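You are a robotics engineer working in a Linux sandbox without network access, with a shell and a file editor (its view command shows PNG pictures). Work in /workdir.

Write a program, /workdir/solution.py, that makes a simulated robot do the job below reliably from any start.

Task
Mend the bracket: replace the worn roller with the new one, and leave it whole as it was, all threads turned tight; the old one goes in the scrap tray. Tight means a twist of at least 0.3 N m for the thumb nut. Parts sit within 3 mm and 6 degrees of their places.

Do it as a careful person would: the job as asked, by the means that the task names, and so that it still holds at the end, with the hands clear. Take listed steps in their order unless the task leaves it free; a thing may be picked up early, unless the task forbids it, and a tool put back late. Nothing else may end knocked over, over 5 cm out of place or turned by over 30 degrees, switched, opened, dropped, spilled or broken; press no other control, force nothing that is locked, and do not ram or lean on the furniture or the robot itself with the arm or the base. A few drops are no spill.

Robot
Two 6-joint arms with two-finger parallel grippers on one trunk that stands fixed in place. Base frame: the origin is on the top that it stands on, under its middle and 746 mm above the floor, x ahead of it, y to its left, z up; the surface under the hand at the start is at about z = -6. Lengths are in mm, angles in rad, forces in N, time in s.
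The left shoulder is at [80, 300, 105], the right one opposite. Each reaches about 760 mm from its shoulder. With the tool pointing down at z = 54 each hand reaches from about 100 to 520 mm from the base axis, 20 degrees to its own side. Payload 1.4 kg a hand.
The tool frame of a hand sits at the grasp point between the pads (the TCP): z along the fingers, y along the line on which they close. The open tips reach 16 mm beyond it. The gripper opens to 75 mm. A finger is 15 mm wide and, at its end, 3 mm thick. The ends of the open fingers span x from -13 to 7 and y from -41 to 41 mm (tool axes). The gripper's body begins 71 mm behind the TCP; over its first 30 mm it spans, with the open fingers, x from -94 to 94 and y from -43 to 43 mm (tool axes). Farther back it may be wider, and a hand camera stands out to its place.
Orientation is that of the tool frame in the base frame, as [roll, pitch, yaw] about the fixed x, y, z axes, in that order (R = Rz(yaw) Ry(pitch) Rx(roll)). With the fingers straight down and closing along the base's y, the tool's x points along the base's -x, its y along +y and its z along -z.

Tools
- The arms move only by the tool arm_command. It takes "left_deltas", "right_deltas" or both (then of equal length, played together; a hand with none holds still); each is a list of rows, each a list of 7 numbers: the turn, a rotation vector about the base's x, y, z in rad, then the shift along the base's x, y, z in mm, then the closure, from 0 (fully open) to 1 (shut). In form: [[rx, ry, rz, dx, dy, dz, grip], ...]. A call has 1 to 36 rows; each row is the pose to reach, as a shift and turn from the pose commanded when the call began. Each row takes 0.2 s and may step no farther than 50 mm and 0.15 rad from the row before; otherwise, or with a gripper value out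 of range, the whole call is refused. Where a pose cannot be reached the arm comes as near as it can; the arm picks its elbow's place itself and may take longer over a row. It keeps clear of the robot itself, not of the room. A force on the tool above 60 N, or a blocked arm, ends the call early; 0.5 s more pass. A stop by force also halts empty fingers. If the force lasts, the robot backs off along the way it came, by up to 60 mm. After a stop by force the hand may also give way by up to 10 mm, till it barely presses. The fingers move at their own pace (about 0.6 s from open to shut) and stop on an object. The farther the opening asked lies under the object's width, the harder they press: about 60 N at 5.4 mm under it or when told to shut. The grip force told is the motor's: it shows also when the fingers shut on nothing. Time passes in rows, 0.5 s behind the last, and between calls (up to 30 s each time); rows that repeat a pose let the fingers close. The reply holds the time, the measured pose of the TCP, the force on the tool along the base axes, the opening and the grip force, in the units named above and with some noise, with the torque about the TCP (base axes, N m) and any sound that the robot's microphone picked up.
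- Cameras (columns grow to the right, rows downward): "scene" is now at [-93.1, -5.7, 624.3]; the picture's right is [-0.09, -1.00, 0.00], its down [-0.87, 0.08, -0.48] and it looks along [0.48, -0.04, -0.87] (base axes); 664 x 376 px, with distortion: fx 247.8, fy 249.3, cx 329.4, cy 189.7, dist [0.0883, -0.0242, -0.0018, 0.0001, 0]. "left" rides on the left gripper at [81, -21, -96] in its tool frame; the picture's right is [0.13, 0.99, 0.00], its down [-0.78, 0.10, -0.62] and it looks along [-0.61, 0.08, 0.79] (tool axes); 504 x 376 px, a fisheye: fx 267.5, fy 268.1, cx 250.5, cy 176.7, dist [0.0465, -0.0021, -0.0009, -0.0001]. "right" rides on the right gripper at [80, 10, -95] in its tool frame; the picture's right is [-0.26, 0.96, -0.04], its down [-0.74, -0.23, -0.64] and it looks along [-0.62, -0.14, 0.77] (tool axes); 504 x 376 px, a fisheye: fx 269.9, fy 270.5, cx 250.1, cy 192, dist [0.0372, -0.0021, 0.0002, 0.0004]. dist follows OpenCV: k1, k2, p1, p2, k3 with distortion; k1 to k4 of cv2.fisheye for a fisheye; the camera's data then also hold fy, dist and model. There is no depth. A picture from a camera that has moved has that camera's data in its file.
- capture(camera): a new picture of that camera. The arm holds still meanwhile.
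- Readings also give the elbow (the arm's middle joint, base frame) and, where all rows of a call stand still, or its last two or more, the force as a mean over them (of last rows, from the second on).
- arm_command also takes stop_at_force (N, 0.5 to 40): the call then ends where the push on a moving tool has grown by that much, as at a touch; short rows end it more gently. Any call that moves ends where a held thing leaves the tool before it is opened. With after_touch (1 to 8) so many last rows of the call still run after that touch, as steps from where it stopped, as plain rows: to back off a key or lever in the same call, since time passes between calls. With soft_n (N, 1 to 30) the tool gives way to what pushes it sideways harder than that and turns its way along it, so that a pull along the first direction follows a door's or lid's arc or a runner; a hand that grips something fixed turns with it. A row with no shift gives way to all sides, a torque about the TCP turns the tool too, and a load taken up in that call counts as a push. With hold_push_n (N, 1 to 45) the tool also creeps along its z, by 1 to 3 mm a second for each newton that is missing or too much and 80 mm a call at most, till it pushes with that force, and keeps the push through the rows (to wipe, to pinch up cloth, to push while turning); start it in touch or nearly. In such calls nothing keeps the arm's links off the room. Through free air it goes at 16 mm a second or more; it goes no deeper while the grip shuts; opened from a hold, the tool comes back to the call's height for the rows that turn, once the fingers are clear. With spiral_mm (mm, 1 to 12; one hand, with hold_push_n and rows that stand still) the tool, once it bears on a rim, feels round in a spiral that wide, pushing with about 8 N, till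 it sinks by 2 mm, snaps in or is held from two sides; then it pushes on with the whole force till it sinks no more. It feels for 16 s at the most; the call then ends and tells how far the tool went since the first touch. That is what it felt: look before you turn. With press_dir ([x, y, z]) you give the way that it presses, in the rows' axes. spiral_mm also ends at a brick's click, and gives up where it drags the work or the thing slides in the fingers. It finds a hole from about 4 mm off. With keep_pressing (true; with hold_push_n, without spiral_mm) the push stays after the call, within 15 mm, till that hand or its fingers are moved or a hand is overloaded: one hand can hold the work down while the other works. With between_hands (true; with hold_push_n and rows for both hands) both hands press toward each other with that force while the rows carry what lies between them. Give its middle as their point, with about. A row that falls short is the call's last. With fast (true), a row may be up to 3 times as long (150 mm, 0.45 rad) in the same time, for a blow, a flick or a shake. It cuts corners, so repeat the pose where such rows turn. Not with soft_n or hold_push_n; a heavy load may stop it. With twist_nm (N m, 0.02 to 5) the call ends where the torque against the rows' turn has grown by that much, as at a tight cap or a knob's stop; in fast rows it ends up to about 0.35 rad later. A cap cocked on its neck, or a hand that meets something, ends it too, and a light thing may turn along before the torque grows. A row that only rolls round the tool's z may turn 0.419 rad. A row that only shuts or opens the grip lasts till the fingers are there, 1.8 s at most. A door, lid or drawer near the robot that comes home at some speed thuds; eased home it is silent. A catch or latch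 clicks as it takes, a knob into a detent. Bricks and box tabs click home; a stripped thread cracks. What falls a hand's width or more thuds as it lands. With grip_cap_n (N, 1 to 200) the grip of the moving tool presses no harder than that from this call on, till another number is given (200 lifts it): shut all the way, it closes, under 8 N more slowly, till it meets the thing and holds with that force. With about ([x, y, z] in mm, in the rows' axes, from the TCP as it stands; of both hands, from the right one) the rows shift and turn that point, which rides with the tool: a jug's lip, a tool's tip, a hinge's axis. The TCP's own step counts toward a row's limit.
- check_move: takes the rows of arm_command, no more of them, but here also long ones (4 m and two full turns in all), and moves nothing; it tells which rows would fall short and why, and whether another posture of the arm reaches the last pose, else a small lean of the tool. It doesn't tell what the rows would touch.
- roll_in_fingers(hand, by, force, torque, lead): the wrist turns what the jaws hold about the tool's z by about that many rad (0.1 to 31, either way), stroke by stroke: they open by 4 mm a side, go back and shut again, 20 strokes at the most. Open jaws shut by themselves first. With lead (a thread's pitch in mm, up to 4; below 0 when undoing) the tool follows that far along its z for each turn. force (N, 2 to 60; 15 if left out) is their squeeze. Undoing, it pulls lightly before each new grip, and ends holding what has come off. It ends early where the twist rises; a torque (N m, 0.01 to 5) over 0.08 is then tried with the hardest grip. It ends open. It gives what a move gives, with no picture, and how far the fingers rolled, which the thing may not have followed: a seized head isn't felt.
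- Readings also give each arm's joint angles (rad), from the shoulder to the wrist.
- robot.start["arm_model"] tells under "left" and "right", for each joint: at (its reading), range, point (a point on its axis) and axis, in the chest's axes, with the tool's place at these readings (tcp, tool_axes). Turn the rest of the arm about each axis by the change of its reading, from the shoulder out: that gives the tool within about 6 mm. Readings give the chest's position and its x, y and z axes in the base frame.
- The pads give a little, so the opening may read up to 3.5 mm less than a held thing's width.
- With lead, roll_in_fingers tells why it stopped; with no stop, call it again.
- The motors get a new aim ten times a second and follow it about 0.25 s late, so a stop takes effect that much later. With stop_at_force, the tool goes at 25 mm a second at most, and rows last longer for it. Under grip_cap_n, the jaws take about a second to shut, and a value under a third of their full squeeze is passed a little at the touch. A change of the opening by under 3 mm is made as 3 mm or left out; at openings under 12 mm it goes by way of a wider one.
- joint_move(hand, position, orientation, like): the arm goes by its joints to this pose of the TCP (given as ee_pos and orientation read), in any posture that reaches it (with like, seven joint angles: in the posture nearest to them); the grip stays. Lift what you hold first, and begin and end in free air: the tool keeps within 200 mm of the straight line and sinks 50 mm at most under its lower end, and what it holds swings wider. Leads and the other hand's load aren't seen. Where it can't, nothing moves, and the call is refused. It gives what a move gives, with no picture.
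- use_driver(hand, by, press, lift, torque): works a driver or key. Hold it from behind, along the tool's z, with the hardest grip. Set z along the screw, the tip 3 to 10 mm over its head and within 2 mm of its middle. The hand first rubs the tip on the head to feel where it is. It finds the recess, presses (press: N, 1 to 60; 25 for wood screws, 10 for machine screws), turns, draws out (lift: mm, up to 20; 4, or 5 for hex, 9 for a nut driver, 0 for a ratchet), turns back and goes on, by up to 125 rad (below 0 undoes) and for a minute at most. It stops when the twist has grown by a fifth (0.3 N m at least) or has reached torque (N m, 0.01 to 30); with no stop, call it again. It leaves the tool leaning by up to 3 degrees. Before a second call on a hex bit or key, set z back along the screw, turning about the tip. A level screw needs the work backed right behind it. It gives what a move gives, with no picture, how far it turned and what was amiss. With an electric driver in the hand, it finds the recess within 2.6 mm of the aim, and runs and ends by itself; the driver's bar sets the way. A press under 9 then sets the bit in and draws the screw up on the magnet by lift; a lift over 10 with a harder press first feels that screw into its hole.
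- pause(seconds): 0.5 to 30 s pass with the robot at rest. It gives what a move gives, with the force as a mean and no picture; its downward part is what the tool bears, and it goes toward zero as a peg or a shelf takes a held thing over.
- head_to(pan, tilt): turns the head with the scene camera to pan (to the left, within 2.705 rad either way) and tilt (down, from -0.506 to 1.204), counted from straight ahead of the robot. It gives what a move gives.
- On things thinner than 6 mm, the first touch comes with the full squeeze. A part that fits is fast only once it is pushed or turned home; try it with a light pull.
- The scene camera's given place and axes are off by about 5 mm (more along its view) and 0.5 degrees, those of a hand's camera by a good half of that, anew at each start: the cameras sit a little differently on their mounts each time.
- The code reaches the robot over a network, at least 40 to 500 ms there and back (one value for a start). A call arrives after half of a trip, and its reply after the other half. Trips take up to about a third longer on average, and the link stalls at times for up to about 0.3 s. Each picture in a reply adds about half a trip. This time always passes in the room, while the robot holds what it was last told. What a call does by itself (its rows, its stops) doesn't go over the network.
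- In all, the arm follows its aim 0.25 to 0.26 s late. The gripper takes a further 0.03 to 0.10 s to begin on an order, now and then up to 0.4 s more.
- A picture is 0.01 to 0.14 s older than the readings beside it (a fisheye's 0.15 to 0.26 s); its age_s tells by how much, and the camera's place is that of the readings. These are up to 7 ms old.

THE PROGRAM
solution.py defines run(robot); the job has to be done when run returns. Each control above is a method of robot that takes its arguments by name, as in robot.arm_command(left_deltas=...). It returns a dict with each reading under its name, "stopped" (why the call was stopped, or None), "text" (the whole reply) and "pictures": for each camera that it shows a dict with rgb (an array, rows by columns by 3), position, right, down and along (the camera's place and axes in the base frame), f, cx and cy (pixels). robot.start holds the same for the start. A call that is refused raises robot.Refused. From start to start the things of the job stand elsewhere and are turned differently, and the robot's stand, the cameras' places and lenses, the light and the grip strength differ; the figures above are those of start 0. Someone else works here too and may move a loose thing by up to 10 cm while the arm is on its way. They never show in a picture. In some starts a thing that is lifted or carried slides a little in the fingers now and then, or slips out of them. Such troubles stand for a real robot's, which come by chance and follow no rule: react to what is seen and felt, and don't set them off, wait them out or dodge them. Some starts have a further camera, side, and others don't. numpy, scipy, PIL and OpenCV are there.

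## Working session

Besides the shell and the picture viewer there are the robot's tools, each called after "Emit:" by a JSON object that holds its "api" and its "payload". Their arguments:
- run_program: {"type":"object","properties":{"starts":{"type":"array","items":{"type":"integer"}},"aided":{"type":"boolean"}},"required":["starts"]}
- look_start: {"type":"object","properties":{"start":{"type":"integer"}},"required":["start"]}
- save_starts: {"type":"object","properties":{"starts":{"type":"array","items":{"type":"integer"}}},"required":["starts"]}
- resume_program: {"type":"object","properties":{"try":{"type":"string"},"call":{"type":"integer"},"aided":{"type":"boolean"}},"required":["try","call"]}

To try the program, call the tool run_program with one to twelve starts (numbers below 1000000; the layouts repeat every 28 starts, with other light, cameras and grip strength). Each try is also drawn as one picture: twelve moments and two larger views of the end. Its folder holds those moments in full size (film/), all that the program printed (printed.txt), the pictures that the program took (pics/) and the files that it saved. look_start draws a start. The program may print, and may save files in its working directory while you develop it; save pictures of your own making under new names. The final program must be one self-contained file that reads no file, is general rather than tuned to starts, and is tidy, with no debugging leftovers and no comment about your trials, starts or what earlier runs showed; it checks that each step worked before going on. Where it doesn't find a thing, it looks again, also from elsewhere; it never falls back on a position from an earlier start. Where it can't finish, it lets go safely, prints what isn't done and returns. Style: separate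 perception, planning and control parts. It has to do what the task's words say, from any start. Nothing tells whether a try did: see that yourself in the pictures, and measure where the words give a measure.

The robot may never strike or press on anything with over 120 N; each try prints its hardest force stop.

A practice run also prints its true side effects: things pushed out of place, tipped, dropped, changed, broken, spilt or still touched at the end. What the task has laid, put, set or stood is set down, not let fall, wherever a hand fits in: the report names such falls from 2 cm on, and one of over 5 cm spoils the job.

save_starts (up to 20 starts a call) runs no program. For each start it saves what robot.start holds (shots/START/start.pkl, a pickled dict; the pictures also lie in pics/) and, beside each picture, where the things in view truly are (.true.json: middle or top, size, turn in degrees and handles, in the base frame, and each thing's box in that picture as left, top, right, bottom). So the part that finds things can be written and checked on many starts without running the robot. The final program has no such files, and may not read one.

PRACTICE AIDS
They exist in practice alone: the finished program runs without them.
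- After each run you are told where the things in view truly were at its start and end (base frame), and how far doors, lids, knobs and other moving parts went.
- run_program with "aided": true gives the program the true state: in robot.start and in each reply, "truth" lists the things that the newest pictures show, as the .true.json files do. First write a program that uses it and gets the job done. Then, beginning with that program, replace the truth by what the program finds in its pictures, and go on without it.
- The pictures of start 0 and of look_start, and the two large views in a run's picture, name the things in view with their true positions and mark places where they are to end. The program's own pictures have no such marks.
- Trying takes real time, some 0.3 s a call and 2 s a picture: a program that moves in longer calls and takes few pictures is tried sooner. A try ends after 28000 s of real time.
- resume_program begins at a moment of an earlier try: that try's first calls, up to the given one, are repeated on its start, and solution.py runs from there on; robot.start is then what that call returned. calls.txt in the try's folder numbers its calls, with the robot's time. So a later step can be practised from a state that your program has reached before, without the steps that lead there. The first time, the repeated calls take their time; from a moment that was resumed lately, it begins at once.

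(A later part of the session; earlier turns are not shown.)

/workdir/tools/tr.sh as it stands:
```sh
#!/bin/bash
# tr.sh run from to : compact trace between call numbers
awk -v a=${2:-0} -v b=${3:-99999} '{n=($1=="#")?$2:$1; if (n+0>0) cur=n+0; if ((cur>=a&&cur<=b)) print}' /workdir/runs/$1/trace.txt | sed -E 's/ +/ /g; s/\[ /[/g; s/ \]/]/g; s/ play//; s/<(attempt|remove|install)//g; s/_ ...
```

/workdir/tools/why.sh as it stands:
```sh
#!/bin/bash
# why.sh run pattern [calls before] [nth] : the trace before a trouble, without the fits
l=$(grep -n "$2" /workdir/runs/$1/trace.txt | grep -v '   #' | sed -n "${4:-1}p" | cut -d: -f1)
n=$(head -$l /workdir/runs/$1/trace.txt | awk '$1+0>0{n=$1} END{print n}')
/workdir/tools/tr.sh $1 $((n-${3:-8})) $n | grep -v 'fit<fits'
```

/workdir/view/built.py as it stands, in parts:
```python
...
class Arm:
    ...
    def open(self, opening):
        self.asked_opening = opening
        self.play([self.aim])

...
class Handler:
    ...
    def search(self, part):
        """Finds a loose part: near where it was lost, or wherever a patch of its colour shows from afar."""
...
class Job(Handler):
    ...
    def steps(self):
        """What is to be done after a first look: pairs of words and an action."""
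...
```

View /workdir/runs/022_start44/film.png

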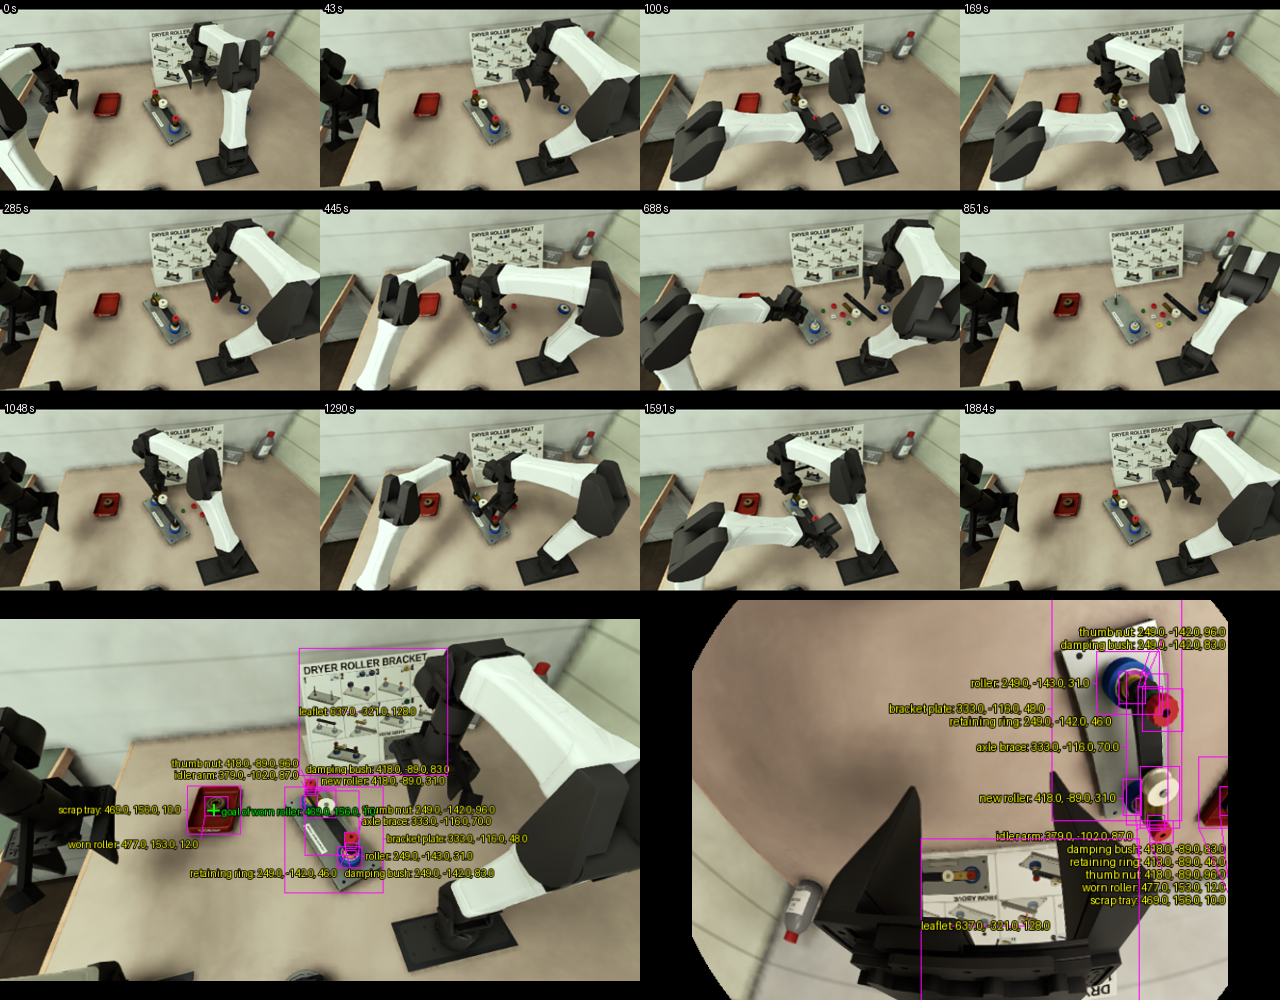

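```bash
cd /workdir && grep -nE "== step 1[678]|While|^   #" runs/022_start44/trace.txt | tail -32 | cut -c1-210; W=170 tools/why.sh 022_start44 "doesn't get tight" 22 | grep -v match
```

```text
406:   # 394 check_move ['right hand would fall short: row 8, 9, 10, 11 (row 8: the arm would meet the other arm; short by 119.0 mm and 0.14 rad; another posture of the arm reaches the last pose)']
407:   # 395 check_move ['right hand would fall short: row 8, 9, 10, 11 (row 8: the arm would meet the other arm; short by 105.0 mm and 0.384 rad; another posture of the arm reaches the last pose)']
408:   # 396 check_move ['right hand would fall short: row 8, 9, 10, 11 (row 8: the arm would meet the other arm; short by 103.0 mm and 0.175 rad; another posture of the arm reaches the last pose)']
409:   # 397 check_move ['right hand would fall short: row 8, 9, 10, 11 (row 8: the arm would meet the other arm; short by 107.0 mm and 0.052 rad; another posture of the arm reaches the last pose)']
410:   # 398 check_move ['right hand would fall short: row 8, 9, 10, 11 (row 8: the arm would meet the other arm; short by 110.0 mm and 0.524 rad; another posture of the arm reaches the last pose)']
411:   # 399 check_move ['right hand would fall short: row 8, 9, 10, 11 (row 8: the arm would meet the other arm; short by 101.0 mm and 0.244 rad; another posture of the arm reaches the last pose)']
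419:   # 408 check_move ['right hand would fall short: row 5, 6, 7, 8, 9 (row 5: the arm would meet the other arm; short by 40.0 mm and 0.035 rad; another posture of the arm reaches the last pose)']
420:While trying to take off the retaining ring: the hands would be in each other's way
421:   # 409 check_move ['right hand would fall short: row 5, 6, 7, 8 (row 5: the arm would meet the other arm; short by 136.0 mm and 0.646 rad; another posture of the arm reaches the last pose)']
422:   # 410 check_move ['right hand would fall short: row 5, 6, 7, 8 (row 5: the arm would meet the other arm; short by 144.0 mm and 0.384 rad; another posture of the arm reaches the last pose)']
423:   # 411 check_move ['right hand would fall short: row 5, 6, 7, 8 (row 5: the arm would meet the other arm; short by 145.0 mm and 0.157 rad; another posture of the arm reaches the last pose)']
424:   # 412 check_move ['right hand would fall short: row 5, 6, 7, 8 (row 5: the arm would meet the other arm; short by 64.0 mm and 0.227 rad; another posture of the arm reaches the last pose)']
433:   # 422 check_move ['right hand would fall short: row 4, 5, 6, 7, 8, 9 (row 4: the arm would meet the other arm; short by 10.0 mm and 0.017 rad; another posture of the arm reaches the last pose)']
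434:While trying to take off the retaining ring: the hands would be in each other's way
435:   # 423 check_move ['right hand would fall short: row 4, 5, 6, 7 (row 4: the arm would meet the other arm; short by 136.0 mm and 0.646 rad; another posture of the arm reaches the last pose)']
436:   # 424 check_move ['right hand would fall short: row 4, 5, 6, 7 (row 4: the arm would meet the other arm; short by 143.0 mm and 0.384 rad; another posture of the arm reaches the last pose)']
437:   # 425 check_move ['right hand would fall short: row 4, 5, 6, 7 (row 4: the arm would meet the other arm; short by 145.0 mm and 0.157 rad; another posture of the arm reaches the last pose)']
446:   # 435 check_move ['right hand would fall short: row 4, 5, 6, 7, 8 (row 4: the arm would meet the other arm; short by 89.0 mm and 0.07 rad; another posture of the arm reaches the last pose)']
447:While trying to take off the retaining ring: the hands would be in each other's way
470:   # 460 arm_command ['heard: pop']
590:   # 566 arm_command ['stopped in row 7 (right hand): the held thing left the tool; the commanded pose is now the measured one']
592:While trying to fit the retaining ring: the retaining ring slipped out of the fingers
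643:   # 612 arm_command ['heard: snap']
844:== step 16 fit the thumb nut call 763 t 1130.4 size 0.9317 bracket [ 334.03 -121.97 -162.32]
977:While trying to fit the thumb nut: a thumb nut doesn't get tight
997:   # 920 arm_command ['stopped in row 4 (right hand): the torque grew by the amount asked; the commanded pose is now the measured one']
1033:== step 17 fit the thumb nut call 953 t 1493.3 size 0.9316 bracket [ 334.83 -120.13 -162.3 ]
1052:   # 972 check_move ['right hand would fall short: row 13 (row 13: the arm would meet the other arm; short by 4.0 mm and 0.122 rad; another posture of the arm reaches the last pose)']
1053:While trying to fit the thumb nut: the hands would be in each other's way
1180:While trying to fit the thumb nut: a thumb nut doesn't get tight
1198:   # 1122 arm_command ['stopped in row 3 (right hand): the torque grew by the amount asked; the commanded pose is now the measured one']
1234:== step 18 take the hands clear call 1155 t 1880.2 size 0.9297 bracket [ 334.74 -119.43 -162.18]
 877 [move<regrip_nut<screw_on] r tips [95. -0.5 104.9] F [0.8, 0.1, 0.6] Tz -0.03 g 0.1 o 41.0
 878 [shut<grip<regrip_nut] r tips [94.5 -0.8 105.7] F [0.6, 0.6, 0.9] Tz -0.02 g 18.7 o 26.2
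 880 [turn_nut<screw_on] r tips [94.8 1.4 104.3] F [1.0, -0.4, -0.2] Tz 0.01 g 17.2 o 26.0 part [95. 1. 94.6]
 881 [open<let_go<release] r tips [94.9 0.8 104.5] F [-0.4, 0.5, -0.6] Tz 0.01 g 0.0 o 41.0
 882 [turn_nut<regrip_nut<screw_on] r tips [95.2 -0.5 104.7] F [0.9, -0.2, -0.4] Tz -0.06 g 0.1 o 41.0
 884 [move<regrip_nut<screw_on] r tips [95.3 0.4 105.] F [0.5, 0.3, 0.1] Tz -0.04 g 0.2 o 41.0
 885 [shut<grip<regrip_nut] r tips [94.4 -0.1 105.5] F [0.7, 1.0, -0.2] Tz -0.03 g 18.3 o 26.2
 887 [turn_nut<screw_on] r tips [95. 1.3 104.8] F [0.9, 0.0, -0.3] Tz 0.09 g 17.5 o 26.2 part [95. 1.5 95.3]
 888 [open<let_go<release] r tips [94.9 0.9 105.2] F [1.1, 0.3, 0.3] Tz 0.02 g 0.0 o 41.2
 889 [turn_nut<regrip_nut<screw_on] r tips [95.4 0.1 104.9] F [-0.7, 0.3, -0.3] Tz -0.02 g 0.0 o 41.2
 891 [move<regrip_nut<screw_on] r tips [95.2 1.2 105.1] F [-0.7, 0.6, -0.4] Tz -0.01 g 0.1 o 41.2
 892 [shut<grip<regrip_nut] r tips [94.7 -0.2 105.7] F [0.6, 1.0, 1.6] Tz -0.05 g 18.6 o 26.2
 893 [open<let_go<release] r tips [95.2 -0. 105.7] F [0.3, -0.2, 0.5] Tz -0.02 g 0.1 o 41.2
 894 [move<travel<go_to_rest] r tips [96.3 0.6 139.] F [0.8, 0.3, 0.7] Tz 0.0 g 0.0 o 41.2
 895 [travel<go_to_rest<plate_held] r tips [145.5 155.5 193.3] F [0.3, 1.0, 0.7] Tz -0.01 g 0.0 o 75.0
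 896 [ease_off<plate_held<__exit__] l tips [-140.9 -28.8 20.1] F [1.5, 0.3, 2.1] Tz 0.0 g 0.2 o 14.8
 897 [move<travel<go_to_rest] l tips [-139.8 -28.3 137.5] F [1.4, -1.5, 1.4] Tz 0.0 g 0.0 o 14.8
 898 [travel<go_to_rest<plate_held] l tips [-53.6 -453.7 194.5] F [0.0, 0.0, 0.7] Tz 0.01 g 0.0 o 75.0
While trying to fit the thumb nut: a thumb nut doesn't get tight
```

```bash
cd /workdir && W=175 tools/tr.sh 022_start133 841 996 | grep -E "screw_on\]|#|bear_down|bracket|touch_plate" | grep -v "shut\|open<\|settle<grip\|move<regrip" | cut -c1-150 | head -70
```

```text
 841 match [bracket] n=472 q=0.91 [0. -2. -0.2 -0. -0. -0.9]
== step 17 fit the thumb nut call 841 t 1243.1 size 0.9445 bracket [377.18 -153.67 -121.38]
 854 [travel<hover<touch_plate] l tips [-158.6 -107.2 157.2] F [-0.2, 0.1, -0.1] Tz -0.03 g 0.1 o 75.0
 855 match [bracket] n=290 q=0.89 [0.6 1.6 0.2 0. 0. -0.2]
 856 [move<touch_plate<plate_held] l tips [-141.8 -32.5 158.7] F [-0.7, 0.8, 1.8] Tz -0.01 g 0.0 o 39.2
 857 [move<touch_plate<plate_held] l tips [-142.8 -29.5 49.7] F [0.9, 0.7, 1.1] Tz -0.02 g 0.1 o 14.1
 858 match [bracket] n=297 q=0.92 [-1.2 0.4 -0.6 -0.1 -0. 0.]
 859 [move<touch_plate<plate_held] l tips [-142.6 -30.7 29.2] F [0.1, 0.3, 0.7] Tz -0.02 g 0.0 o 14.1
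 860 [settle<touch_plate<plate_held] l tips [-142.6 -28.1 31.2] F [-1.2, 0.3, 0.5] Tz -0.01 g 0.0 o 14.1
 861 [settle<touch_plate<plate_held] l tips [-142.7 -26.4 30.5] F [-2.2, 1.7, -0.1] Tz 0.02 g 0.2 o 14.1
 863 [move<touch_plate<plate_held] l tips [-142.4 -24.7 25.7] F [-2.7, 2.0, 0.7] Tz 0.03 g 0.1 o 14.1
 864 [bear_down<plate_held<__enter__] l tips [-143.3 -28.3 16.7] F [-3.9, 3.9, 20.6] Tz 0.06 g 0.0 o 13.2
 866 match [bracket] n=274 q=0.81 [1.1 0.5 0.4 -0.1 0.1 0.1]
 868 match [bracket] n=274 q=0.82 [-0.3 -0.6 0.3 -0.1 0.1 -0.]
 879 [turn_nut<screw_on] r tips [-95.1 1.7 110.8] F [4.3, 1.7, 2.1] Tz 0.03 g 15.8 o 28.1 part [-95.1 2. 101.6]
 881 [turn_nut<regrip_nut<screw_on] r tips [-93.6 0.6 110.8] F [-0.9, -0.1, -0.1] Tz 0.01 g 0.0 o 41.2
 882 match [bracket] n=240 q=0.74 [-1.2 -0.9 -0. -0. 0.1 0.2]
 885 [turn_nut<screw_on] r tips [-95.4 0.7 113.6] F [1.0, -0.5, 1.3] Tz 0.01 g 15.7 o 26.7 part [-95.5 0.9 100.7]
 887 [turn_nut<regrip_nut<screw_on] r tips [-94.1 1.1 112.3] F [0.0, -0.9, -1.1] Tz -0.03 g 0.1 o 40.7
 888 match [bracket] n=238 q=0.75 [-0.4 -0.7 0.2 -0. 0.1 -0.]
 893 [turn_nut<screw_on] r tips [-95.2 2.3 112.3] F [4.0, 1.5, 4.1] Tz 0.02 g 16.0 o 27.9 part [-95.4 1.8 100.6]
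 895 [turn_nut<regrip_nut<screw_on] r tips [-94.7 -0.7 109.7] F [-0.5, 1.1, 0.1] Tz 0.03 g 0.1 o 40.9
 896 match [bracket] n=253 q=0.78 [-0.9 0.2 0. -0. 0.1 -0.]
 899 [turn_nut<screw_on] r tips [-95.5 0.9 111.] F [4.4, 2.2, 2.2] Tz 0.0 g 16.4 o 28.4 part [-95.8 0.1 100.3]
 901 [turn_nut<regrip_nut<screw_on] r tips [-95. -1.1 108.8] F [0.2, 0.5, 0.3] Tz -0.03 g 0.1 o 41.3
 902 match [bracket] n=252 q=0.75 [-0.7 -0.1 -0. -0.1 0.1 -0.]
 905 [turn_nut<screw_on] r tips [-94.6 3.3 108.9] F [0.1, 0.4, 0.4] Tz 0.0 g 15.7 o 27.2 part [-95. 1.3 99.5]
 907 [turn_nut<regrip_nut<screw_on] r tips [-94.7 0.4 110.3] F [-0.1, 0.1, -1.0] Tz -0.01 g 0.2 o 41.2
 908 match [bracket] n=253 q=0.76 [-0.2 0.1 -0.3 -0.1 0.1 -0.]
 911 [turn_nut<screw_on] r tips [-94.6 2. 109.2] F [-1.2, -1.0, -0.3] Tz 0.02 g 15.9 o 27.4 part [-94.4 3. 98.4]
 913 [turn_nut<regrip_nut<screw_on] r tips [-93.9 -0.8 107.8] F [-1.7, -1.2, -1.3] Tz 0.0 g 0.0 o 41.4
 914 match [bracket] n=236 q=0.75 [-0.4 -0.3 0.3 0. 0.1 -0.1]
 917 [turn_nut<screw_on] r tips [-95.3 1.9 107.7] F [0.4, 0.5, 0.0] Tz 0.01 g 16.0 o 28.3 part [-95.5 0.6 97.3]
 919 [turn_nut<regrip_nut<screw_on] r tips [-94.7 0.1 107.4] F [-0.3, -0.2, -0.6] Tz 0.0 g 0.1 o 41.3
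 920 match [bracket] n=238 q=0.75 [-0.2 0.1 -0.2 -0.1 0.1 -0.]
 923 [turn_nut<screw_on] r tips [-95.2 2. 108.2] F [0.5, 0.9, 0.1] Tz 0.04 g 16.0 o 27.9 part [-95.1 2.5 96.8]
 925 [turn_nut<regrip_nut<screw_on] r tips [-94.1 0.4 106.5] F [-1.0, -0.9, -0.4] Tz -0.02 g 0.1 o 40.7
 926 match [bracket] n=238 q=0.77 [-0.9 -0.3 -0.2 -0. 0.1 0.1]
 930 [turn_nut<screw_on] r tips [-95.2 1.5 106.] F [3.8, 1.7, 1.7] Tz -0.05 g 15.7 o 26.7 part [-95.5 -0.2 97.3]
 932 [turn_nut<regrip_nut<screw_on] r tips [-93.7 -0.1 105.9] F [-1.7, -1.2, -0.9] Tz -0.01 g 0.1 o 40.7
 933 match [bracket] n=239 q=0.76 [0.3 -0.2 -0.1 -0. 0. 0.1]
 937 [turn_nut<screw_on] r tips [-95.5 1.9 106.4] F [0.8, 0.1, 1.6] Tz 0.01 g 16.0 o 28.1 part [-95.2 3.2 96.4]
 939 [turn_nut<regrip_nut<screw_on] r tips [-95. 0.1 106.6] F [-1.2, -1.3, -0.6] Tz -0.01 g 0.0 o 41.2
 940 match [bracket] n=235 q=0.74 [-0.8 -0.2 -0. -0. 0.1 -0.2]
 944 [turn_nut<screw_on] r tips [-95.1 2.2 107.2] F [3.0, 1.4, 2.6] Tz 0.04 g 15.6 o 28.0 part [-95.4 0.7 95.6]
 946 [turn_nut<regrip_nut<screw_on] r tips [-94.5 0.5 103.5] F [-0.8, 0.1, -1.1] Tz -0.04 g 0.0 o 41.0
 947 match [bracket] n=241 q=0.77 [-0. 0.1 -0.1 -0. 0.1 -0.1]
 952 [turn_nut<screw_on] r tips [-95.2 2.1 107.6] F [2.5, 1.5, 1.8] Tz 0.05 g 15.7 o 26.6 part [-95.5 1. 95.8]
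 954 [turn_nut<regrip_nut<screw_on] r tips [-95.3 -0.3 106.3] F [0.5, -0.2, -0.4] Tz 0.02 g 0.0 o 40.6
 955 match [bracket] n=235 q=0.75 [-0.4 0.2 0. -0. 0.1 -0.]
 # 958 arm_command ['stopped in row 30 (right hand): the torque grew by the amount asked; the commanded pose is now the measured one']
 958 [turn_nut<screw_on] r tips [-95.5 1.7 108.2] F [0.0, -0.2, 0.4] Tz -0.01 g 16.7 o 27.9 part [-95. 0.9 95.5]
 959 [bear_down<screw_on] l tips [-143.4 -26. 19.2] F [-3.3, 3.3, 18.1] Tz 0.05 g 0.0 o 13.2
 961 [turn_nut<regrip_nut<screw_on] r tips [-96.6 0.6 107.4] F [1.5, -0.1, 0.9] Tz -0.01 g 0.0 o 40.9
 962 match [bracket] n=229 q=0.78 [-0.1 0.1 0.1 -0.1 0. 0.2]
 965 [turn_nut<tighten<screw_on] r tips [-94.6 0.6 107.5] F [0.2, -1.3, 0.6] Tz 0.18 g 53.2 o 26.7 part [-95.2 0.6 96.]
 966 [turn_nut<tighten<screw_on] r tips [-94.3 1.1 107.4] F [0.3, -0.8, 0.0] Tz 0.22 g 53.1 o 26.7 part [-94.8 1.1 95.9]
 967 [turn_nut<tighten<screw_on] r tips [-94.3 1.3 107.4] F [-0.7, -0.3, 0.6] Tz 0.23 g 52.8 o 26.7 part [-94.8 1.3 95.9]
 968 [turn_nut<tighten<screw_on] r tips [-94. 1.5 107.3] F [-0.7, 0.3, -1.0] Tz 0.26 g 52.7 o 26.7 part [-94.5 1.6 95.8]
 969 [turn_nut<tighten<screw_on] r tips [-94. 1.3 107.3] F [0.6, 0.0, 0.8] Tz 0.29 g 52.8 o 26.7 part [-94.5 1.4 95.8]
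 970 [turn_nut<tighten<screw_on] r tips [-94. 1.4 107.1] F [-0.4, -0.1, -0.2] Tz 0.28 g 53.1 o 26.7 part [-94.5 1.5 95.7]
 971 [turn_nut<tighten<screw_on] r tips [-94. 1.3 107.4] F [0.7, 0.1, 0.2] Tz 0.32 g 52.6 o 26.7 part [-94.5 1.5 95.9]
 972 [turn_nut<tighten<screw_on] r tips [-93.9 1.3 107.2] F [0.6, -0.1, 0.5] Tz 0.33 g 53.5 o 26.7 part [-94.4 1.5 95.8]
 973 [turn_nut<tighten<screw_on] r tips [-94. 1.4 107.4] F [3.1, -0.6, 2.7] Tz 0.38 g 53.1 o 26.7 part [-94.5 1.6 96.]
 974 [turn_nut<tighten<screw_on] r tips [-93.9 1.5 107.3] F [1.5, 1.2, 0.7] Tz 0.42 g 53.2 o 26.7 part [-94.5 1.8 95.9]
 975 [turn_nut<tighten<screw_on] r tips [-93.8 1.5 107.1] F [-0.6, -1.8, 0.4] Tz 0.45 g 53.2 o 26.7 part [-94.3 1.7 95.7]
 976 [turn_nut<tighten<screw_on] r tips [-93.9 1.4 107.2] F [-0.2, -1.5, 0.6] Tz 0.45 g 52.5 o 26.7 part [-94.4 1.6 95.7]
 977 [turn_nut<tighten<screw_on] r tips [-93.5 1.6 107.2] F [0.6, -1.4, 0.1] Tz 0.43 g 52.8 o 26.7 part [-94. 1.9 95.7]
 978 [turn_nut<tighten<screw_on] r tips [-93.2 1.5 107.1] F [-0.8, -1.1, 0.2] Tz 0.42 g 53.0 o 26.7 part [-93.6 1.7 95.7]
 979 [turn_nut<tighten<screw_on] r tips [-93. 1.3 107.1] F [-0.7, -1.4, 0.1] Tz 0.43 g 53.1 o 26.7 part [-93.4 1.5 95.7]
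```

```bash
cd /workdir && W=135 tools/tr.sh 022_start133 980 996 | sed 's/turn_nut<//'; echo; W=135 tools/tr.sh 022_start44 780 925 | grep -E "\[turn_nut<screw_on|slide_down|While" | sed 's/turn_nut<//; s/tips \[[^]]*\]//'
```

```text
 980 [tighten<screw_on] r tips [-92.5 0.7 107.5] F [1.0, 1.7, 2.0] Tz 0.47 g 52.9 o 26.7 part [-93. 0.9 96.1]
 981 [tighten<screw_on] r tips [-92.4 0.2 107.6] F [0.5, -0.3, 0.2] Tz 0.46 g 53.4 o 26.7 part [-92.8 0.4 96.2]
 982 [tighten<screw_on] r tips [-91.8 -0.2 107.3] F [1.3, 1.3, 0.9] Tz 0.39 g 53.3 o 26.7 part [-92.2 -0. 95.9]
 983 [tighten<screw_on] r tips [-91.6 -0.3 107.3] F [0.5, -0.5, 0.0] Tz 0.55 g 52.7 o 26.7 part [-92. -0. 95.9]
 984 [tighten<screw_on] r tips [-91.5 -1.6 107.3] F [-1.4, -0.9, -0.6] Tz 0.46 g 53.1 o 26.7 part [-91.9 -1.3 95.9]
 985 [tighten<screw_on] r tips [-91.6 -2. 107.3] F [-0.5, 0.1, 2.9] Tz 0.41 g 53.0 o 26.7 part [-91.9 -1.7 95.9]
 986 [tighten<screw_on] r tips [-91.5 -2.2 107.3] F [0.5, 0.5, 0.5] Tz 0.55 g 53.2 o 26.7 part [-91.8 -2. 95.9]
 987 [tighten<screw_on] r tips [-91.4 -2.7 107.1] F [0.6, -0.4, 0.7] Tz 0.51 g 53.3 o 26.7 part [-91.7 -2.4 95.7]
 988 [tighten<screw_on] r tips [-91.4 -2.9 107.3] F [-1.6, -0.4, 1.7] Tz 0.51 g 53.1 o 26.7 part [-91.7 -2.7 95.9]
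 989 [open<let_go<release] r tips [-93.3 -1.2 107.2] F [0.2, 0.9, -0.6] Tz 0.01 g 0.1 o 40.7
 990 [travel<go_to_rest<plate_held] r tips [199.9 -35.1 188.9] F [0.3, 0.5, -0.1] Tz -0.02 g 0.0 o 74.8
 991 [ease_off<plate_held<__exit__] l tips [-144.5 -19.7 26.] F [2.4, -1.8, 0.8] Tz 0.0 g 0.1 o 14.1
 992 [move<travel<go_to_rest] l tips [-145.8 -30.1 125.1] F [-0.3, 0.2, -0.4] Tz 0.0 g 0.0 o 14.1
 993 [travel<go_to_rest<plate_held] l tips [-346.1 -371.8 183.3] F [0.0, 0.2, 1.0] Tz 0.01 g 0.1 o 75.0
 994 [settle<travel<go_to_rest] l tips [-342. -369.3 188.4] F [0.8, -0.4, 1.2] Tz 0.01 g 0.0 o 75.0
 995 [travel<hover<look_at_post] r tips [-95.4 1.5 137.5] F [-0.6, -0.4, -0.3] Tz -0.01 g 0.1 o 74.8
 996 match [bracket] n=252 q=0.31 [1.7 -3.4 -0.1 -0.1 -0.1 0.6]
 996 match [bracket] n=229 q=0.83 [-0.1 -24.9 0.2 -0.1 0.1 -13.3]
 996 match [match_on_post<height_over_seat] n=50 q=0.98 [-0.5 -0.5 -1.1 0.1 -0.1 -0.]
== step 18 take the hands clear call 996 t 1517.8 size 0.9454 bracket [357.61 -142.86 -134.66]

 790 [move<push_to<slide_down] r  F [0.7, 0.4, 0.2] Tz -0.01 g 18.6 o 26.5 part [95.3 -0.1 108.9]
 791 [push_to<slide_down<put_on_post] r  F [0.7, 0.5, 1.3] Tz 0.01 g 18.2 o 26.5 part [94.9 -0.4 106.8]
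 792 [wiggle<push_to<slide_down] r  F [0.7, -0.7, 0.1] Tz 0.03 g 16.8 o 26.2 part [94.4 -0.7 104.]
 793 [move<push_to<slide_down] r  F [1.4, 1.2, 3.8] Tz -0.05 g 16.6 o 26.2 part [93.9 -0.2 103.9]
 794 [push_to<slide_down<put_on_post] r  F [0.4, -0.2, 4.3] Tz -0.15 g 16.3 o 26.2 part [93.9 -0.3 103.6]
 795 [move<slide_down<put_on_post] r  F [0.7, -1.1, 4.0] Tz -0.05 g 16.5 o 26.2 part [94. -0.2 103.7]
 796 [screw_on] r  F [1.1, -0.2, 2.8] Tz 0.03 g 16.5 o 26.2 part [95.1 0.6 103.1]
 802 [screw_on] r  F [1.0, 1.3, -0.5] Tz 0.02 g 18.3 o 26.2 part [95.1 0.4 100.8]
 808 [screw_on] r  F [0.4, 0.0, 0.6] Tz -0.01 g 17.7 o 26.2 part [94.8 0.7 100.2]
 814 [screw_on] r  F [0.2, -1.0, -0.5] Tz -0.02 g 17.7 o 26.2 part [95.3 0.1 99.8]
 820 [screw_on] r  F [0.3, 1.0, 1.3] Tz -0.04 g 17.5 o 26.2 part [94.8 0.1 99.1]
 826 [screw_on] r  F [1.2, 0.7, 1.3] Tz 0.05 g 18.0 o 26.2 part [94.9 -0. 98.6]
 832 [screw_on] r  F [0.9, -0.1, 0.0] Tz 0.05 g 17.4 o 26.2 part [94.7 0.6 97.7]
 838 [screw_on] r  F [0.1, 1.4, -0.2] Tz 0.02 g 17.9 o 26.2 part [95.2 0.5 97.]
 845 [screw_on] r  F [0.3, -0.5, 1.1] Tz 0.01 g 17.8 o 26.2 part [94.9 0.5 96.1]
 852 [screw_on] r  F [0.8, 0.5, -0.3] Tz 0.03 g 17.5 o 26.2 part [95.3 0.6 96.]
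 859 [screw_on] r  F [1.4, 0.2, 1.1] Tz 0.03 g 17.6 o 26.2 part [94.9 0.9 95.1]
 866 [screw_on] r  F [0.4, -0.6, 0.0] Tz 0.04 g 16.3 o 26.0 part [94.7 1.3 94.9]
 873 [screw_on] r  F [0.1, 0.4, 1.9] Tz 0.02 g 18.6 o 26.0 part [94.8 1.3 94.7]
 880 [screw_on] r  F [1.0, -0.4, -0.2] Tz 0.01 g 17.2 o 26.0 part [95. 1. 94.6]
 887 [screw_on] r  F [0.9, 0.0, -0.3] Tz 0.09 g 17.5 o 26.2 part [95. 1.5 95.3]
While trying to fit the thumb nut: a thumb nut doesn't get tight
 917 [move<push_to<slide_down] r  F [-0.4, 0.1, -2.6] Tz -0.02 g 18.9 o 26.2 part [95.5 0.4 96.6]
 918 [push_to<slide_down<put_on_post] r  F [-1.0, 0.3, -0.3] Tz -0.02 g 19.0 o 26.2 part [95.1 0.3 96.4]
 919 [move<slide_down<put_on_post] r  F [-0.9, 0.3, -1.1] Tz 0.02 g 19.9 o 26.2 part [95.3 0.4 96.6]
 920 [screw_on] r  F [-0.3, 1.0, 3.5] Tz -0.06 g 19.2 o 26.2 part [94.9 0.9 96.2]
```

```bash
cd /workdir && W=150 tools/why.sh 022_start130 "isn't on its seat" 14; n=$(grep -B3 "isn't on its seat" runs/022_start130/trace.txt | awk '$1+0>0{n=$1} END{print n}'); W=150 tools/tr.sh 022_start130 $((n+1)) $((n+16));  grep "== step" runs/022_start45/trace.txt | sed 's/take off the//; s/size.*bracket//' | cut -c1-100 | sed -n '2,4p;8,10p;13,20p'
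```

```text
 725 [settle<line_up<put_on_post] r tips [-95.1 -0.8 115.7] F [1.5, 0.4, 0.1] Tz 0.03 g 7.1 o 19.7 part [-94.6 -0.7 111.9]
 726 [move<push_to<slide_down] r tips [-95.7 -0.5 112.1] F [0.2, 0.5, 0.9] Tz 0.03 g 6.7 o 19.7 part [-95.2 -0.5 108.3]
 727 [push_to<slide_down<put_on_post] r tips [-95.5 0.2 110.8] F [1.2, -1.1, 2.3] Tz 0.02 g 7.3 o 19.7 part [-94.9 0.2 107.]
 728 [wiggle<push_to<slide_down] r tips [-95.9 -0.8 110.8] F [1.0, 0.0, 2.0] Tz 0.0 g 6.7 o 19.7 part [-95.4 -0.7 107.]
 729 [wiggle<push_to<slide_down] r tips [-94.4 -5.7 110.3] F [-0.3, -0.6, 1.1] Tz -0.01 g 6.5 o 19.6 part [-93.9 -5.7 106.5]
 # 730 arm_command ['stopped in row 4 (right hand): the held thing left the tool; the commanded pose is now the measured one']
 731 [wiggle<push_to<slide_down] r tips [-95.7 -4.5 110.1] F [-0.6, -1.2, 0.6] Tz -0.04 g 6.1 o 19.6 part [-95.2 -4.5 106.3]
 732 [move<push_to<slide_down] r tips [-96.4 -5.4 103.2] F [-0.4, -0.7, 3.6] Tz 0.01 g 5.4 o 19.5 part [-95.9 -5.3 99.4]
 733 [move<push_to<slide_down] r tips [-96.2 -5.5 101.2] F [-0.7, 0.0, 4.2] Tz 0.01 g 6.4 o 19.6 part [-95.7 -5.4 97.4]
 734 [push_to<slide_down<put_on_post] r tips [-96. -7.1 93.2] F [-2.0, -1.7, 1.2] Tz 0.01 g 6.3 o 19.7 part [-95.5 -7.1 89.4]
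 735 [move<slide_down<put_on_post] r tips [-96.3 -7.7 92.3] F [-0.4, -1.2, 0.9] Tz 0.0 g 5.8 o 19.6 part [-95.9 -7.7 88.5]
 # 736 arm_command ['heard: thud']
 736 [open<let_go<release] r tips [-96.9 -0.6 89.2] F [0.1, -0.6, 0.8] Tz 0.05 g 0.1 o 34.6
 737 [move<travel<hover] r tips [-97.1 1.2 128.9] F [-0.4, -0.1, 0.6] Tz 0.01 g 0.2 o 34.6
 738 [travel<hover<look_at_post] r tips [-95.8 1.7 128.8] F [0.6, -1.0, 0.5] Tz 0.04 g 0.1 o 74.6
 739 match [bracket] n=601 q=0.86 [0.6 0.4 0. 0.1 0.1 -0.2]
 739 match [match_on_post<height_over_seat] n=37 q=0.00 [0. 0. 0. 0. 0. 0.]
 739 match [match_on_post<height_over_seat] n=42 q=0.00 [0. 0. 0. 0. 0. 0.]
 739 match [match_on_post<height_over_seat] n=42 q=0.00 [0. 0. 0. 0. 0. 0.]
While trying to fit the bush: the bush isn't on its seat
 740 [travel<hover<look_at_post] r tips [-96.3 1.4 128.9] F [-0.1, 0.5, 0.4] Tz -0.02 g 0.0 o 74.6
 741 match [bracket] n=599 q=0.86 [0.1 0.4 -0.1 0.1 0.1 -0.2]
 741 match [match_on_post<height_over_seat] n=37 q=0.00 [0. 0. 0. 0. 0. 0.]
 741 match [match_on_post<height_over_seat] n=42 q=0.00 [0. 0. 0. 0. 0. 0.]
 741 match [match_on_post<height_over_seat] n=42 q=0.00 [0. 0. 0. 0. 0. 0.]
 743 [travel<look_from<look_at] r tips [-97.7 -24.1 138.6] F [0.8, 0.0, 0.8] Tz -0.05 g 0.1 o 74.6
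 744 match [fit<fits] n=46 q=0.80 [-1.2 -0.8 -0.3 -0.6 0. -18.8]
 744 match [fit<fits] n=46 q=0.80 [1.2 0.7 -0.3 0.7 0. -19.]
 744 match [fit<fits] n=48 q=0.66 [0.7 -1.1 -0.1 16.9 -0. -57.2]
 744 spot bush True [259.5 -251.3 11.1]
 746 [travel<pick_up<fetch] r tips [-51.8 -119.4 79.4] F [0.7, -0.2, 0.1] Tz -0.02 g 0.1 o 74.6
 747 match [fit<refit] n=58 q=0.87 [1.3 0.8 -0.9 3.4 -0. 2.1]
 747 match [fit<fits] n=58 q=0.40 [4.3 -0.4 1.2 0. 0. 0.]
 747 match [fit<fits] n=58 q=0.40 [-1.1 0. -2. -16.8 -0. 29.8]
 747 match [fit<fits] n=58 q=0.60 [-0.2 -0. -1.8 -9.4 -0. 6.7]
 747 match [fit<fits] n=58 q=0.87 [-0.1 0.4 -2. 3.3 0. 9.5]
 747 match [fit<fits] n=58 q=0.87 [0.1 0.2 -1.9 3.9 0. -34.5]
 747 match [fit<fits] n=58 q=0.40 [1.2 -0. -2.1 17.8 -0. 31.5]
 747 match [fit<fits] n=58 q=0.60 [0.3 0. -1.8 9.4 -0. 6.7]
 747 match [fit<fits] n=58 q=0.87 [0.1 -0.4 -1.9 -3.5 0. 9.5]
 747 match [fit<fits] n=58 q=0.87 [-0.1 -0.2 -1.9 -3.8 0. -34.6]
 747 spot bush True [259.9 -252.7 10.5]
 748 [move<pick_up<fetch] r tips [-50.5 -120.6 30.1] F [1.1, 1.6, 0.8] Tz -0.04 g 0.1 o 47.6
 749 match [fit<refit] n=58 q=0.79 [0.5 2.5 -0.1 -2.1 0.1 -0.7]
 749 match [fit<fits] n=58 q=0.24 [-0.8 -1.2 -0.1 0. -0. 0.]
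 749 match [fit<fits] n=58 q=0.45 [0.6 -22. -0.5 -14.4 0. 23.9]
 749 match [fit<fits] n=58 q=0.46 [-11.7 -11.5 1.2 4.3 0. 2.8]
 749 match [fit<fits] n=58 q=0.31 [-12.8 1.5 4.4 7.6 -0. -31.9]
 749 match [fit<fits] n=58 q=0.55 [-14.8 13.4 0.4 -5.1 0. 3.5]
 749 match [fit<fits] n=58 q=0.41 [1.7 12.3 3.1 -8.5 0. -17.4]
 749 match [fit<fits] n=58 q=0.43 [11.6 11.5 1.1 6.2 0. -2.1]
 749 match [fit<fits] n=58 q=0.37 [6.5 0.3 3.2 14.8 -0. -44.5]
 749 match [fit<fits] n=58 q=0.56 [15. -13.6 0.3 4.9 0. 3.9]
 749 spot bush True [262.1 -254. 10.2]
 750 [move<pick_up<fetch] r tips [-48.3 -119.8 28.4] F [-1.2, -0.2, 0.1] Tz 0.01 g 0.1 o 38.6
 751 [move<pick_up<fetch] r tips [-49. -118.8 8.9] F [0.1, 0.4, 0.0] Tz -0.01 g 0.0 o 38.6
 752 [settle<grip<pick_up] r tips [-48.9 -120.3 6.1] F [-1.2, 0.3, 0.9] Tz -0.01 g 0.0 o 38.5
 753 [settle<grip<pick_up] r tips [-47.7 -119. 7.7] F [-1.3, 0.3, 1.0] Tz -0.04 g 0.0 o 38.6
 754 [shut<grip<pick_up] r tips [-47.9 -118.7 8.] F [-1.2, -0.8, -0.4] Tz 0.02 g 7.6 o 19.3
 755 [move<pick_up<fetch] r tips [-48.4 -119.8 25.9] F [0.2, 0.1, -0.9] Tz 0.0 g 7.3 o 19.3 part [-47.2 -118.7 28.1]
== step 0  thumb nut call 23 t 36.3  [250.76 -55.5  -27.87]
== step 1  thumb nut call 116 t 205.1  [252.09 -56.48 -28.21]
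== step 2  bush call 209 t 384.0  [252.23 -56.5  -27.8 ]
== step 6  spacer call 295 t 509.0  [252.67 -56.43 -27.76]
== step 7  retaining ring call 319 t 542.6  [252.69 -55.65 -27.66]
== step 8 put the worn roller in the scrap tray call 366 t 612.8  [252.62 -56.18 -27.61]
== step 11 fit the spacer call 497 t 784.2  [253.07 -56.64 -27.59]
== step 12 fit the axle brace call 523 t 820.8  [253.5  -57.09 -27.68]
== step 13 fit the idler arm call 566 t 876.9  [253.   -56.08 -27.74]
== step 14 fit the bush call 599 t 922.5  [253.68 -57.11 -27.77]
== step 15 fit the bush call 628 t 962.9  [252.34 -56.45 -27.53]
== step 16 fit the thumb nut call 653 t 994.4  [252.91 -56.6  -27.4 ]
== step 17 fit the thumb nut call 794 t 1246.5  [252.   -56.62 -27.74]
== step 18 take the hands clear call 945 t 1500.7  [248.18 -63.47 -30.79]
```

```bash
cd /workdir && cat > tools/slides.py <<'E'
"slides.py batch steps... : the course of each slide"
import sys,re,glob,numpy as np
for r in sorted(glob.glob(f'runs/{sys.argv[1]}_*')):
    T=open(r+'/trace.txt').read()
    for k in sys.argv[2:]:
        m=re.search(rf'== step {k} (.*?)(== step|\Z)',T,re.S)
        if not m: continue
        out=[]; prev=None
        for l in m[1].split('\n'):
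            p=re.search(r'play \[(\w+)<.*F \[(.*?)\].* g (\S+) o (\S+) part \[(.*?)\]',l)
            if not p: continue
            v=np.array(p[5].split(),float).reshape(-1,3); off=np.hypot(np.minimum(abs(abs(v[:,0])-95),abs(v[:,0]+58)),v[:,1]).max(); t=f"{p[1][0]}{v[:,2].max():.1f}/{off:.1f}/{float(p[2].split(',')[2]):.0f}"
            if 'slide_down' in l:
                if not out: out.append(f'g{p[3]} '+prev)
                out.append(t)
            prev=t
        print(r[14:],k,' '.join(out))
E
python tools/slides.py 022 14 15
```

```text
112 14 g5.4 m112.2/0.6/-1 m108.3/0.9/-1 p105.3/0.8/0 m91.2/0.3/0 m87.0/0.9/2 p86.8/0.6/5 m87.0/0.5/4
112 15 g2.8 s111.6/0.9/0 m107.7/1.7/2 p106.1/0.7/1 m93.0/0.8/1 m87.1/0.5/2 p86.6/0.4/2 m87.0/0.5/2
113 14 g7.0 m111.6/0.4/0 m107.7/0.3/1 p107.2/0.6/1 w102.3/1.3/0 m91.3/1.5/-0 m86.5/1.0/2 p86.1/1.0/3 m86.3/0.3/2
113 15 g5.0 s112.2/0.9/-2 m107.4/1.0/-0 p104.8/1.0/1 m90.6/1.0/0 m86.0/1.4/1 p85.4/1.1/2 m86.0/1.1/2
115 14 g3.1 s113.2/0.5/0 m106.7/0.8/-1 p105.0/0.7/0 m91.1/0.6/2 m87.4/0.5/2 p87.0/0.6/4 m87.2/0.4/2
115 15 g3.6 m111.0/0.5/0 m108.6/0.4/1 p105.8/0.6/1 m92.2/0.6/1 m87.7/0.4/2 p87.1/0.9/3 m87.3/0.6/2
130 14 g8.4 m112.4/0.8/-0 m107.3/0.7/2 p106.8/0.8/2 w101.7/1.2/1 m87.6/1.0/1 m85.9/1.1/3 p85.4/1.1/4 m85.6/0.7/0
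130 15 g6.7 s111.9/0.8/0 m108.3/0.5/1 p107.0/0.2/2 w107.0/0.8/2 w106.5/5.8/1 w106.3/4.5/1 m99.4/5.4/4 m97.4/5.4/4 p89.4/7.1/1 m88.5/7.8/1 m108.7/0.9/-1 p108.1/1.2/2 w102.9/1.3/0 m90.2/1.1/0 m86.5/0.9/2 p86.2/1.0/4 m86.4/0.8/1
133 14 g13.9 s111.5/0.8/1 m107.5/0.7/1 p106.0/1.2/-0 m91.5/0.8/0 m86.2/0.9/0 p85.9/0.2/2 m86.0/0.5/1
133 15 g10.4 m111.9/0.8/0 m105.0/1.3/-2 p102.5/0.9/1 m88.5/0.8/2 m86.0/1.0/2 p85.8/1.1/3 m86.1/0.5/3
163 14 g48.0 s111.6/0.2/1 m109.2/0.4/1 p107.2/0.6/1 w101.8/1.1/0 m90.1/1.0/2 m86.3/1.0/1 p85.8/0.2/2 m85.9/0.1/-0
163 15 g10.2 s111.7/0.6/0 m108.5/1.1/1 p107.8/1.2/1 w102.2/1.4/1 m91.5/1.0/1 m86.1/0.6/1 p85.5/0.6/-1 m86.0/0.4/0
44 14 g10.6 s111.4/0.6/-1 m107.9/0.3/0 p105.3/0.8/-0 m92.9/0.2/1 m87.4/0.4/1 p87.3/0.6/3 m87.4/0.5/2
44 15 g9.5 s113.2/0.5/2 m108.7/0.5/-0 p108.3/0.7/3 w103.0/0.8/-0 m91.4/0.7/1 m87.1/0.7/2 p86.7/0.5/-0 m87.1/0.6/0
45 14 g9.2 s112.7/0.2/0 m110.2/1.1/1 p106.9/1.3/-0 w105.2/1.0/1 m92.4/0.7/-0 m86.9/1.0/3 p86.8/1.5/5 m86.9/1.0/2
45 15 g11.4 m111.6/0.3/-0 m107.6/0.6/-0 p103.6/0.7/-1 m91.1/0.1/1 m87.3/0.3/2 p86.9/0.6/4 m87.2/0.3/3
47 14 g9.5 m111.7/0.4/0 m108.4/0.4/0 p105.1/0.9/0 m93.1/0.6/1 m87.8/0.2/1 p87.2/0.6/2 m87.3/0.5/2
47 15 g8.5 m112.1/0.9/-0 m107.4/0.8/-0 p103.5/1.6/1 m89.6/0.4/0 m87.4/0.2/2 p87.2/1.7/2 m87.6/0.5/3
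52 14 g3.8 m112.3/0.5/1 m109.2/0.9/0 p106.9/1.3/0 w101.9/1.8/-1 m90.3/1.2/0 m85.7/1.1/-0 p85.3/0.9/2 m85.7/1.0/3
52 15 g3.0 s112.7/0.4/-0 m108.9/0.6/0 p106.9/1.1/2 w107.2/2.4/4 w103.2/2.1/0 m90.6/2.3/2 m85.5/1.0/2 p85.5/1.2/4 m85.6/1.1/-0
53 14 g3.7 m111.8/0.8/0 m107.9/0.4/1 p107.8/0.4/1 w103.3/0.6/-1 m91.6/0.6/0 m87.7/0.7/-0 p86.5/0.3/4 m86.7/0.4/2
53 15 g4.3 s111.4/0.8/1 m108.6/1.2/1 p108.4/1.4/3 w104.1/0.5/0 m92.7/0.4/-0 m87.4/0.4/-0 p86.5/0.4/2 m86.5/0.4/2
54 14 g12.4 s111.5/0.1/1 m106.5/0.8/-1 p103.5/0.1/0 m89.2/1.5/1 m86.7/0.6/2 p86.5/0.4/5 m86.7/0.5/1
54 15 g11.1 m111.1/0.4/1 m105.9/0.7/-0 p102.5/1.1/0 m87.4/1.6/0 m86.4/0.5/2 p86.3/0.9/5 m86.4/0.6/3
```

```bash
cd /workdir && for k in 9 10 11 12 13 16 17; do echo -n "$k: "; (python tools/slides.py 022 $k; python tools/slides.py 020 $k) | python -c "
import sys,re
o=[]
for l in sys.stdin:
    v=[float(x) for x in re.findall(r'/([\d.]+)/',l)]
    if v: o.append(f\"{max(v)}{'w'*l.count(' w')}\")
print(' '.join(o))"; done; n=$(grep "== step 14" runs/022_start163/trace.txt | sed 's/.*call \([0-9]*\).*/\1/'); W=140 tools/tr.sh 022_start163 $n $((n+14)) | grep -v match | tail -9
```

```text
9: 1.2 1.9 1.4w 1.6w 2.0w 2.5 1.9 1.1w 1.0 1.2 2.2w 1.4w
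10: 1.4 1.6ww 1.3 1.2 1.1w 1.3 1.2 2.1 1.1 2.2w 1.0 1.3
11: 1.5w 1.8ww 1.3 0.8w 2.6 2.0 0.7 1.2 1.5 1.6w 1.2 2.1
12: 1.3 1.4 1.2 3.8wwwww 0.9 1.6 1.5w 2.6 1.7 1.6 1.5 1.7
13: 1.8 1.4 1.8 1.6 0.9 1.8 1.0 1.9 1.4 1.6 1.7w 2.0w
16: 0.8 2.7ww 0.4 2.2ww 0.9 0.8 1.1w 1.2 1.1 1.3 2.7wwww 0.9
17: 0.9w 1.4 0.9 1.6 1.5w 0.9 1.7 1.2 0.8 1.4 1.1w 1.4
 826 spot bush True [335.9 198.3 -2.1]
 827 [move<pick_up<fetch] l tips [-94.9 -118.7 16.3] F [-0.4, 0.4, -0.1] Tz -0.04 g 0.0 o 37.0
 828 [move<pick_up<fetch] l tips [-94.5 -117.1 2.9] F [0.9, -0.9, 1.3] Tz -0.01 g 0.2 o 37.0
 829 [settle<grip<pick_up] l tips [-94.6 -118.4 2.3] F [-0.2, 0.6, -0.1] Tz 0.03 g 0.0 o 37.0
 830 [shut<grip<pick_up] l tips [-94.1 -119.4 0.8] F [0.1, -0.5, 0.0] Tz 0.01 g 11.7 o 19.2
 # 831 arm_command ['stopped in row 1 (left hand): the held thing left the tool; the commanded pose is now the measured one']
 832 [move<pick_up<fetch] l tips [-94.8 -119.1 17.7] F [0.5, 0.3, -0.4] Tz 0.02 g 48.2 o 16.3 part [-94.8 -117.9 14.7]
 833 [travel<hover<line_up] l tips [93. -0.3 125.5] F [0.8, -1.0, 0.5] Tz -0.01 g 47.3 o 16.3 part [93.4 0.8 122.4]
 834 gauge True l tips [92.8 -0.3 126.6] F [0.8, -1.0, 0.5] Tz -0.01 g 47.3 o 16.3 part [93.6 1.2 122.7]
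```

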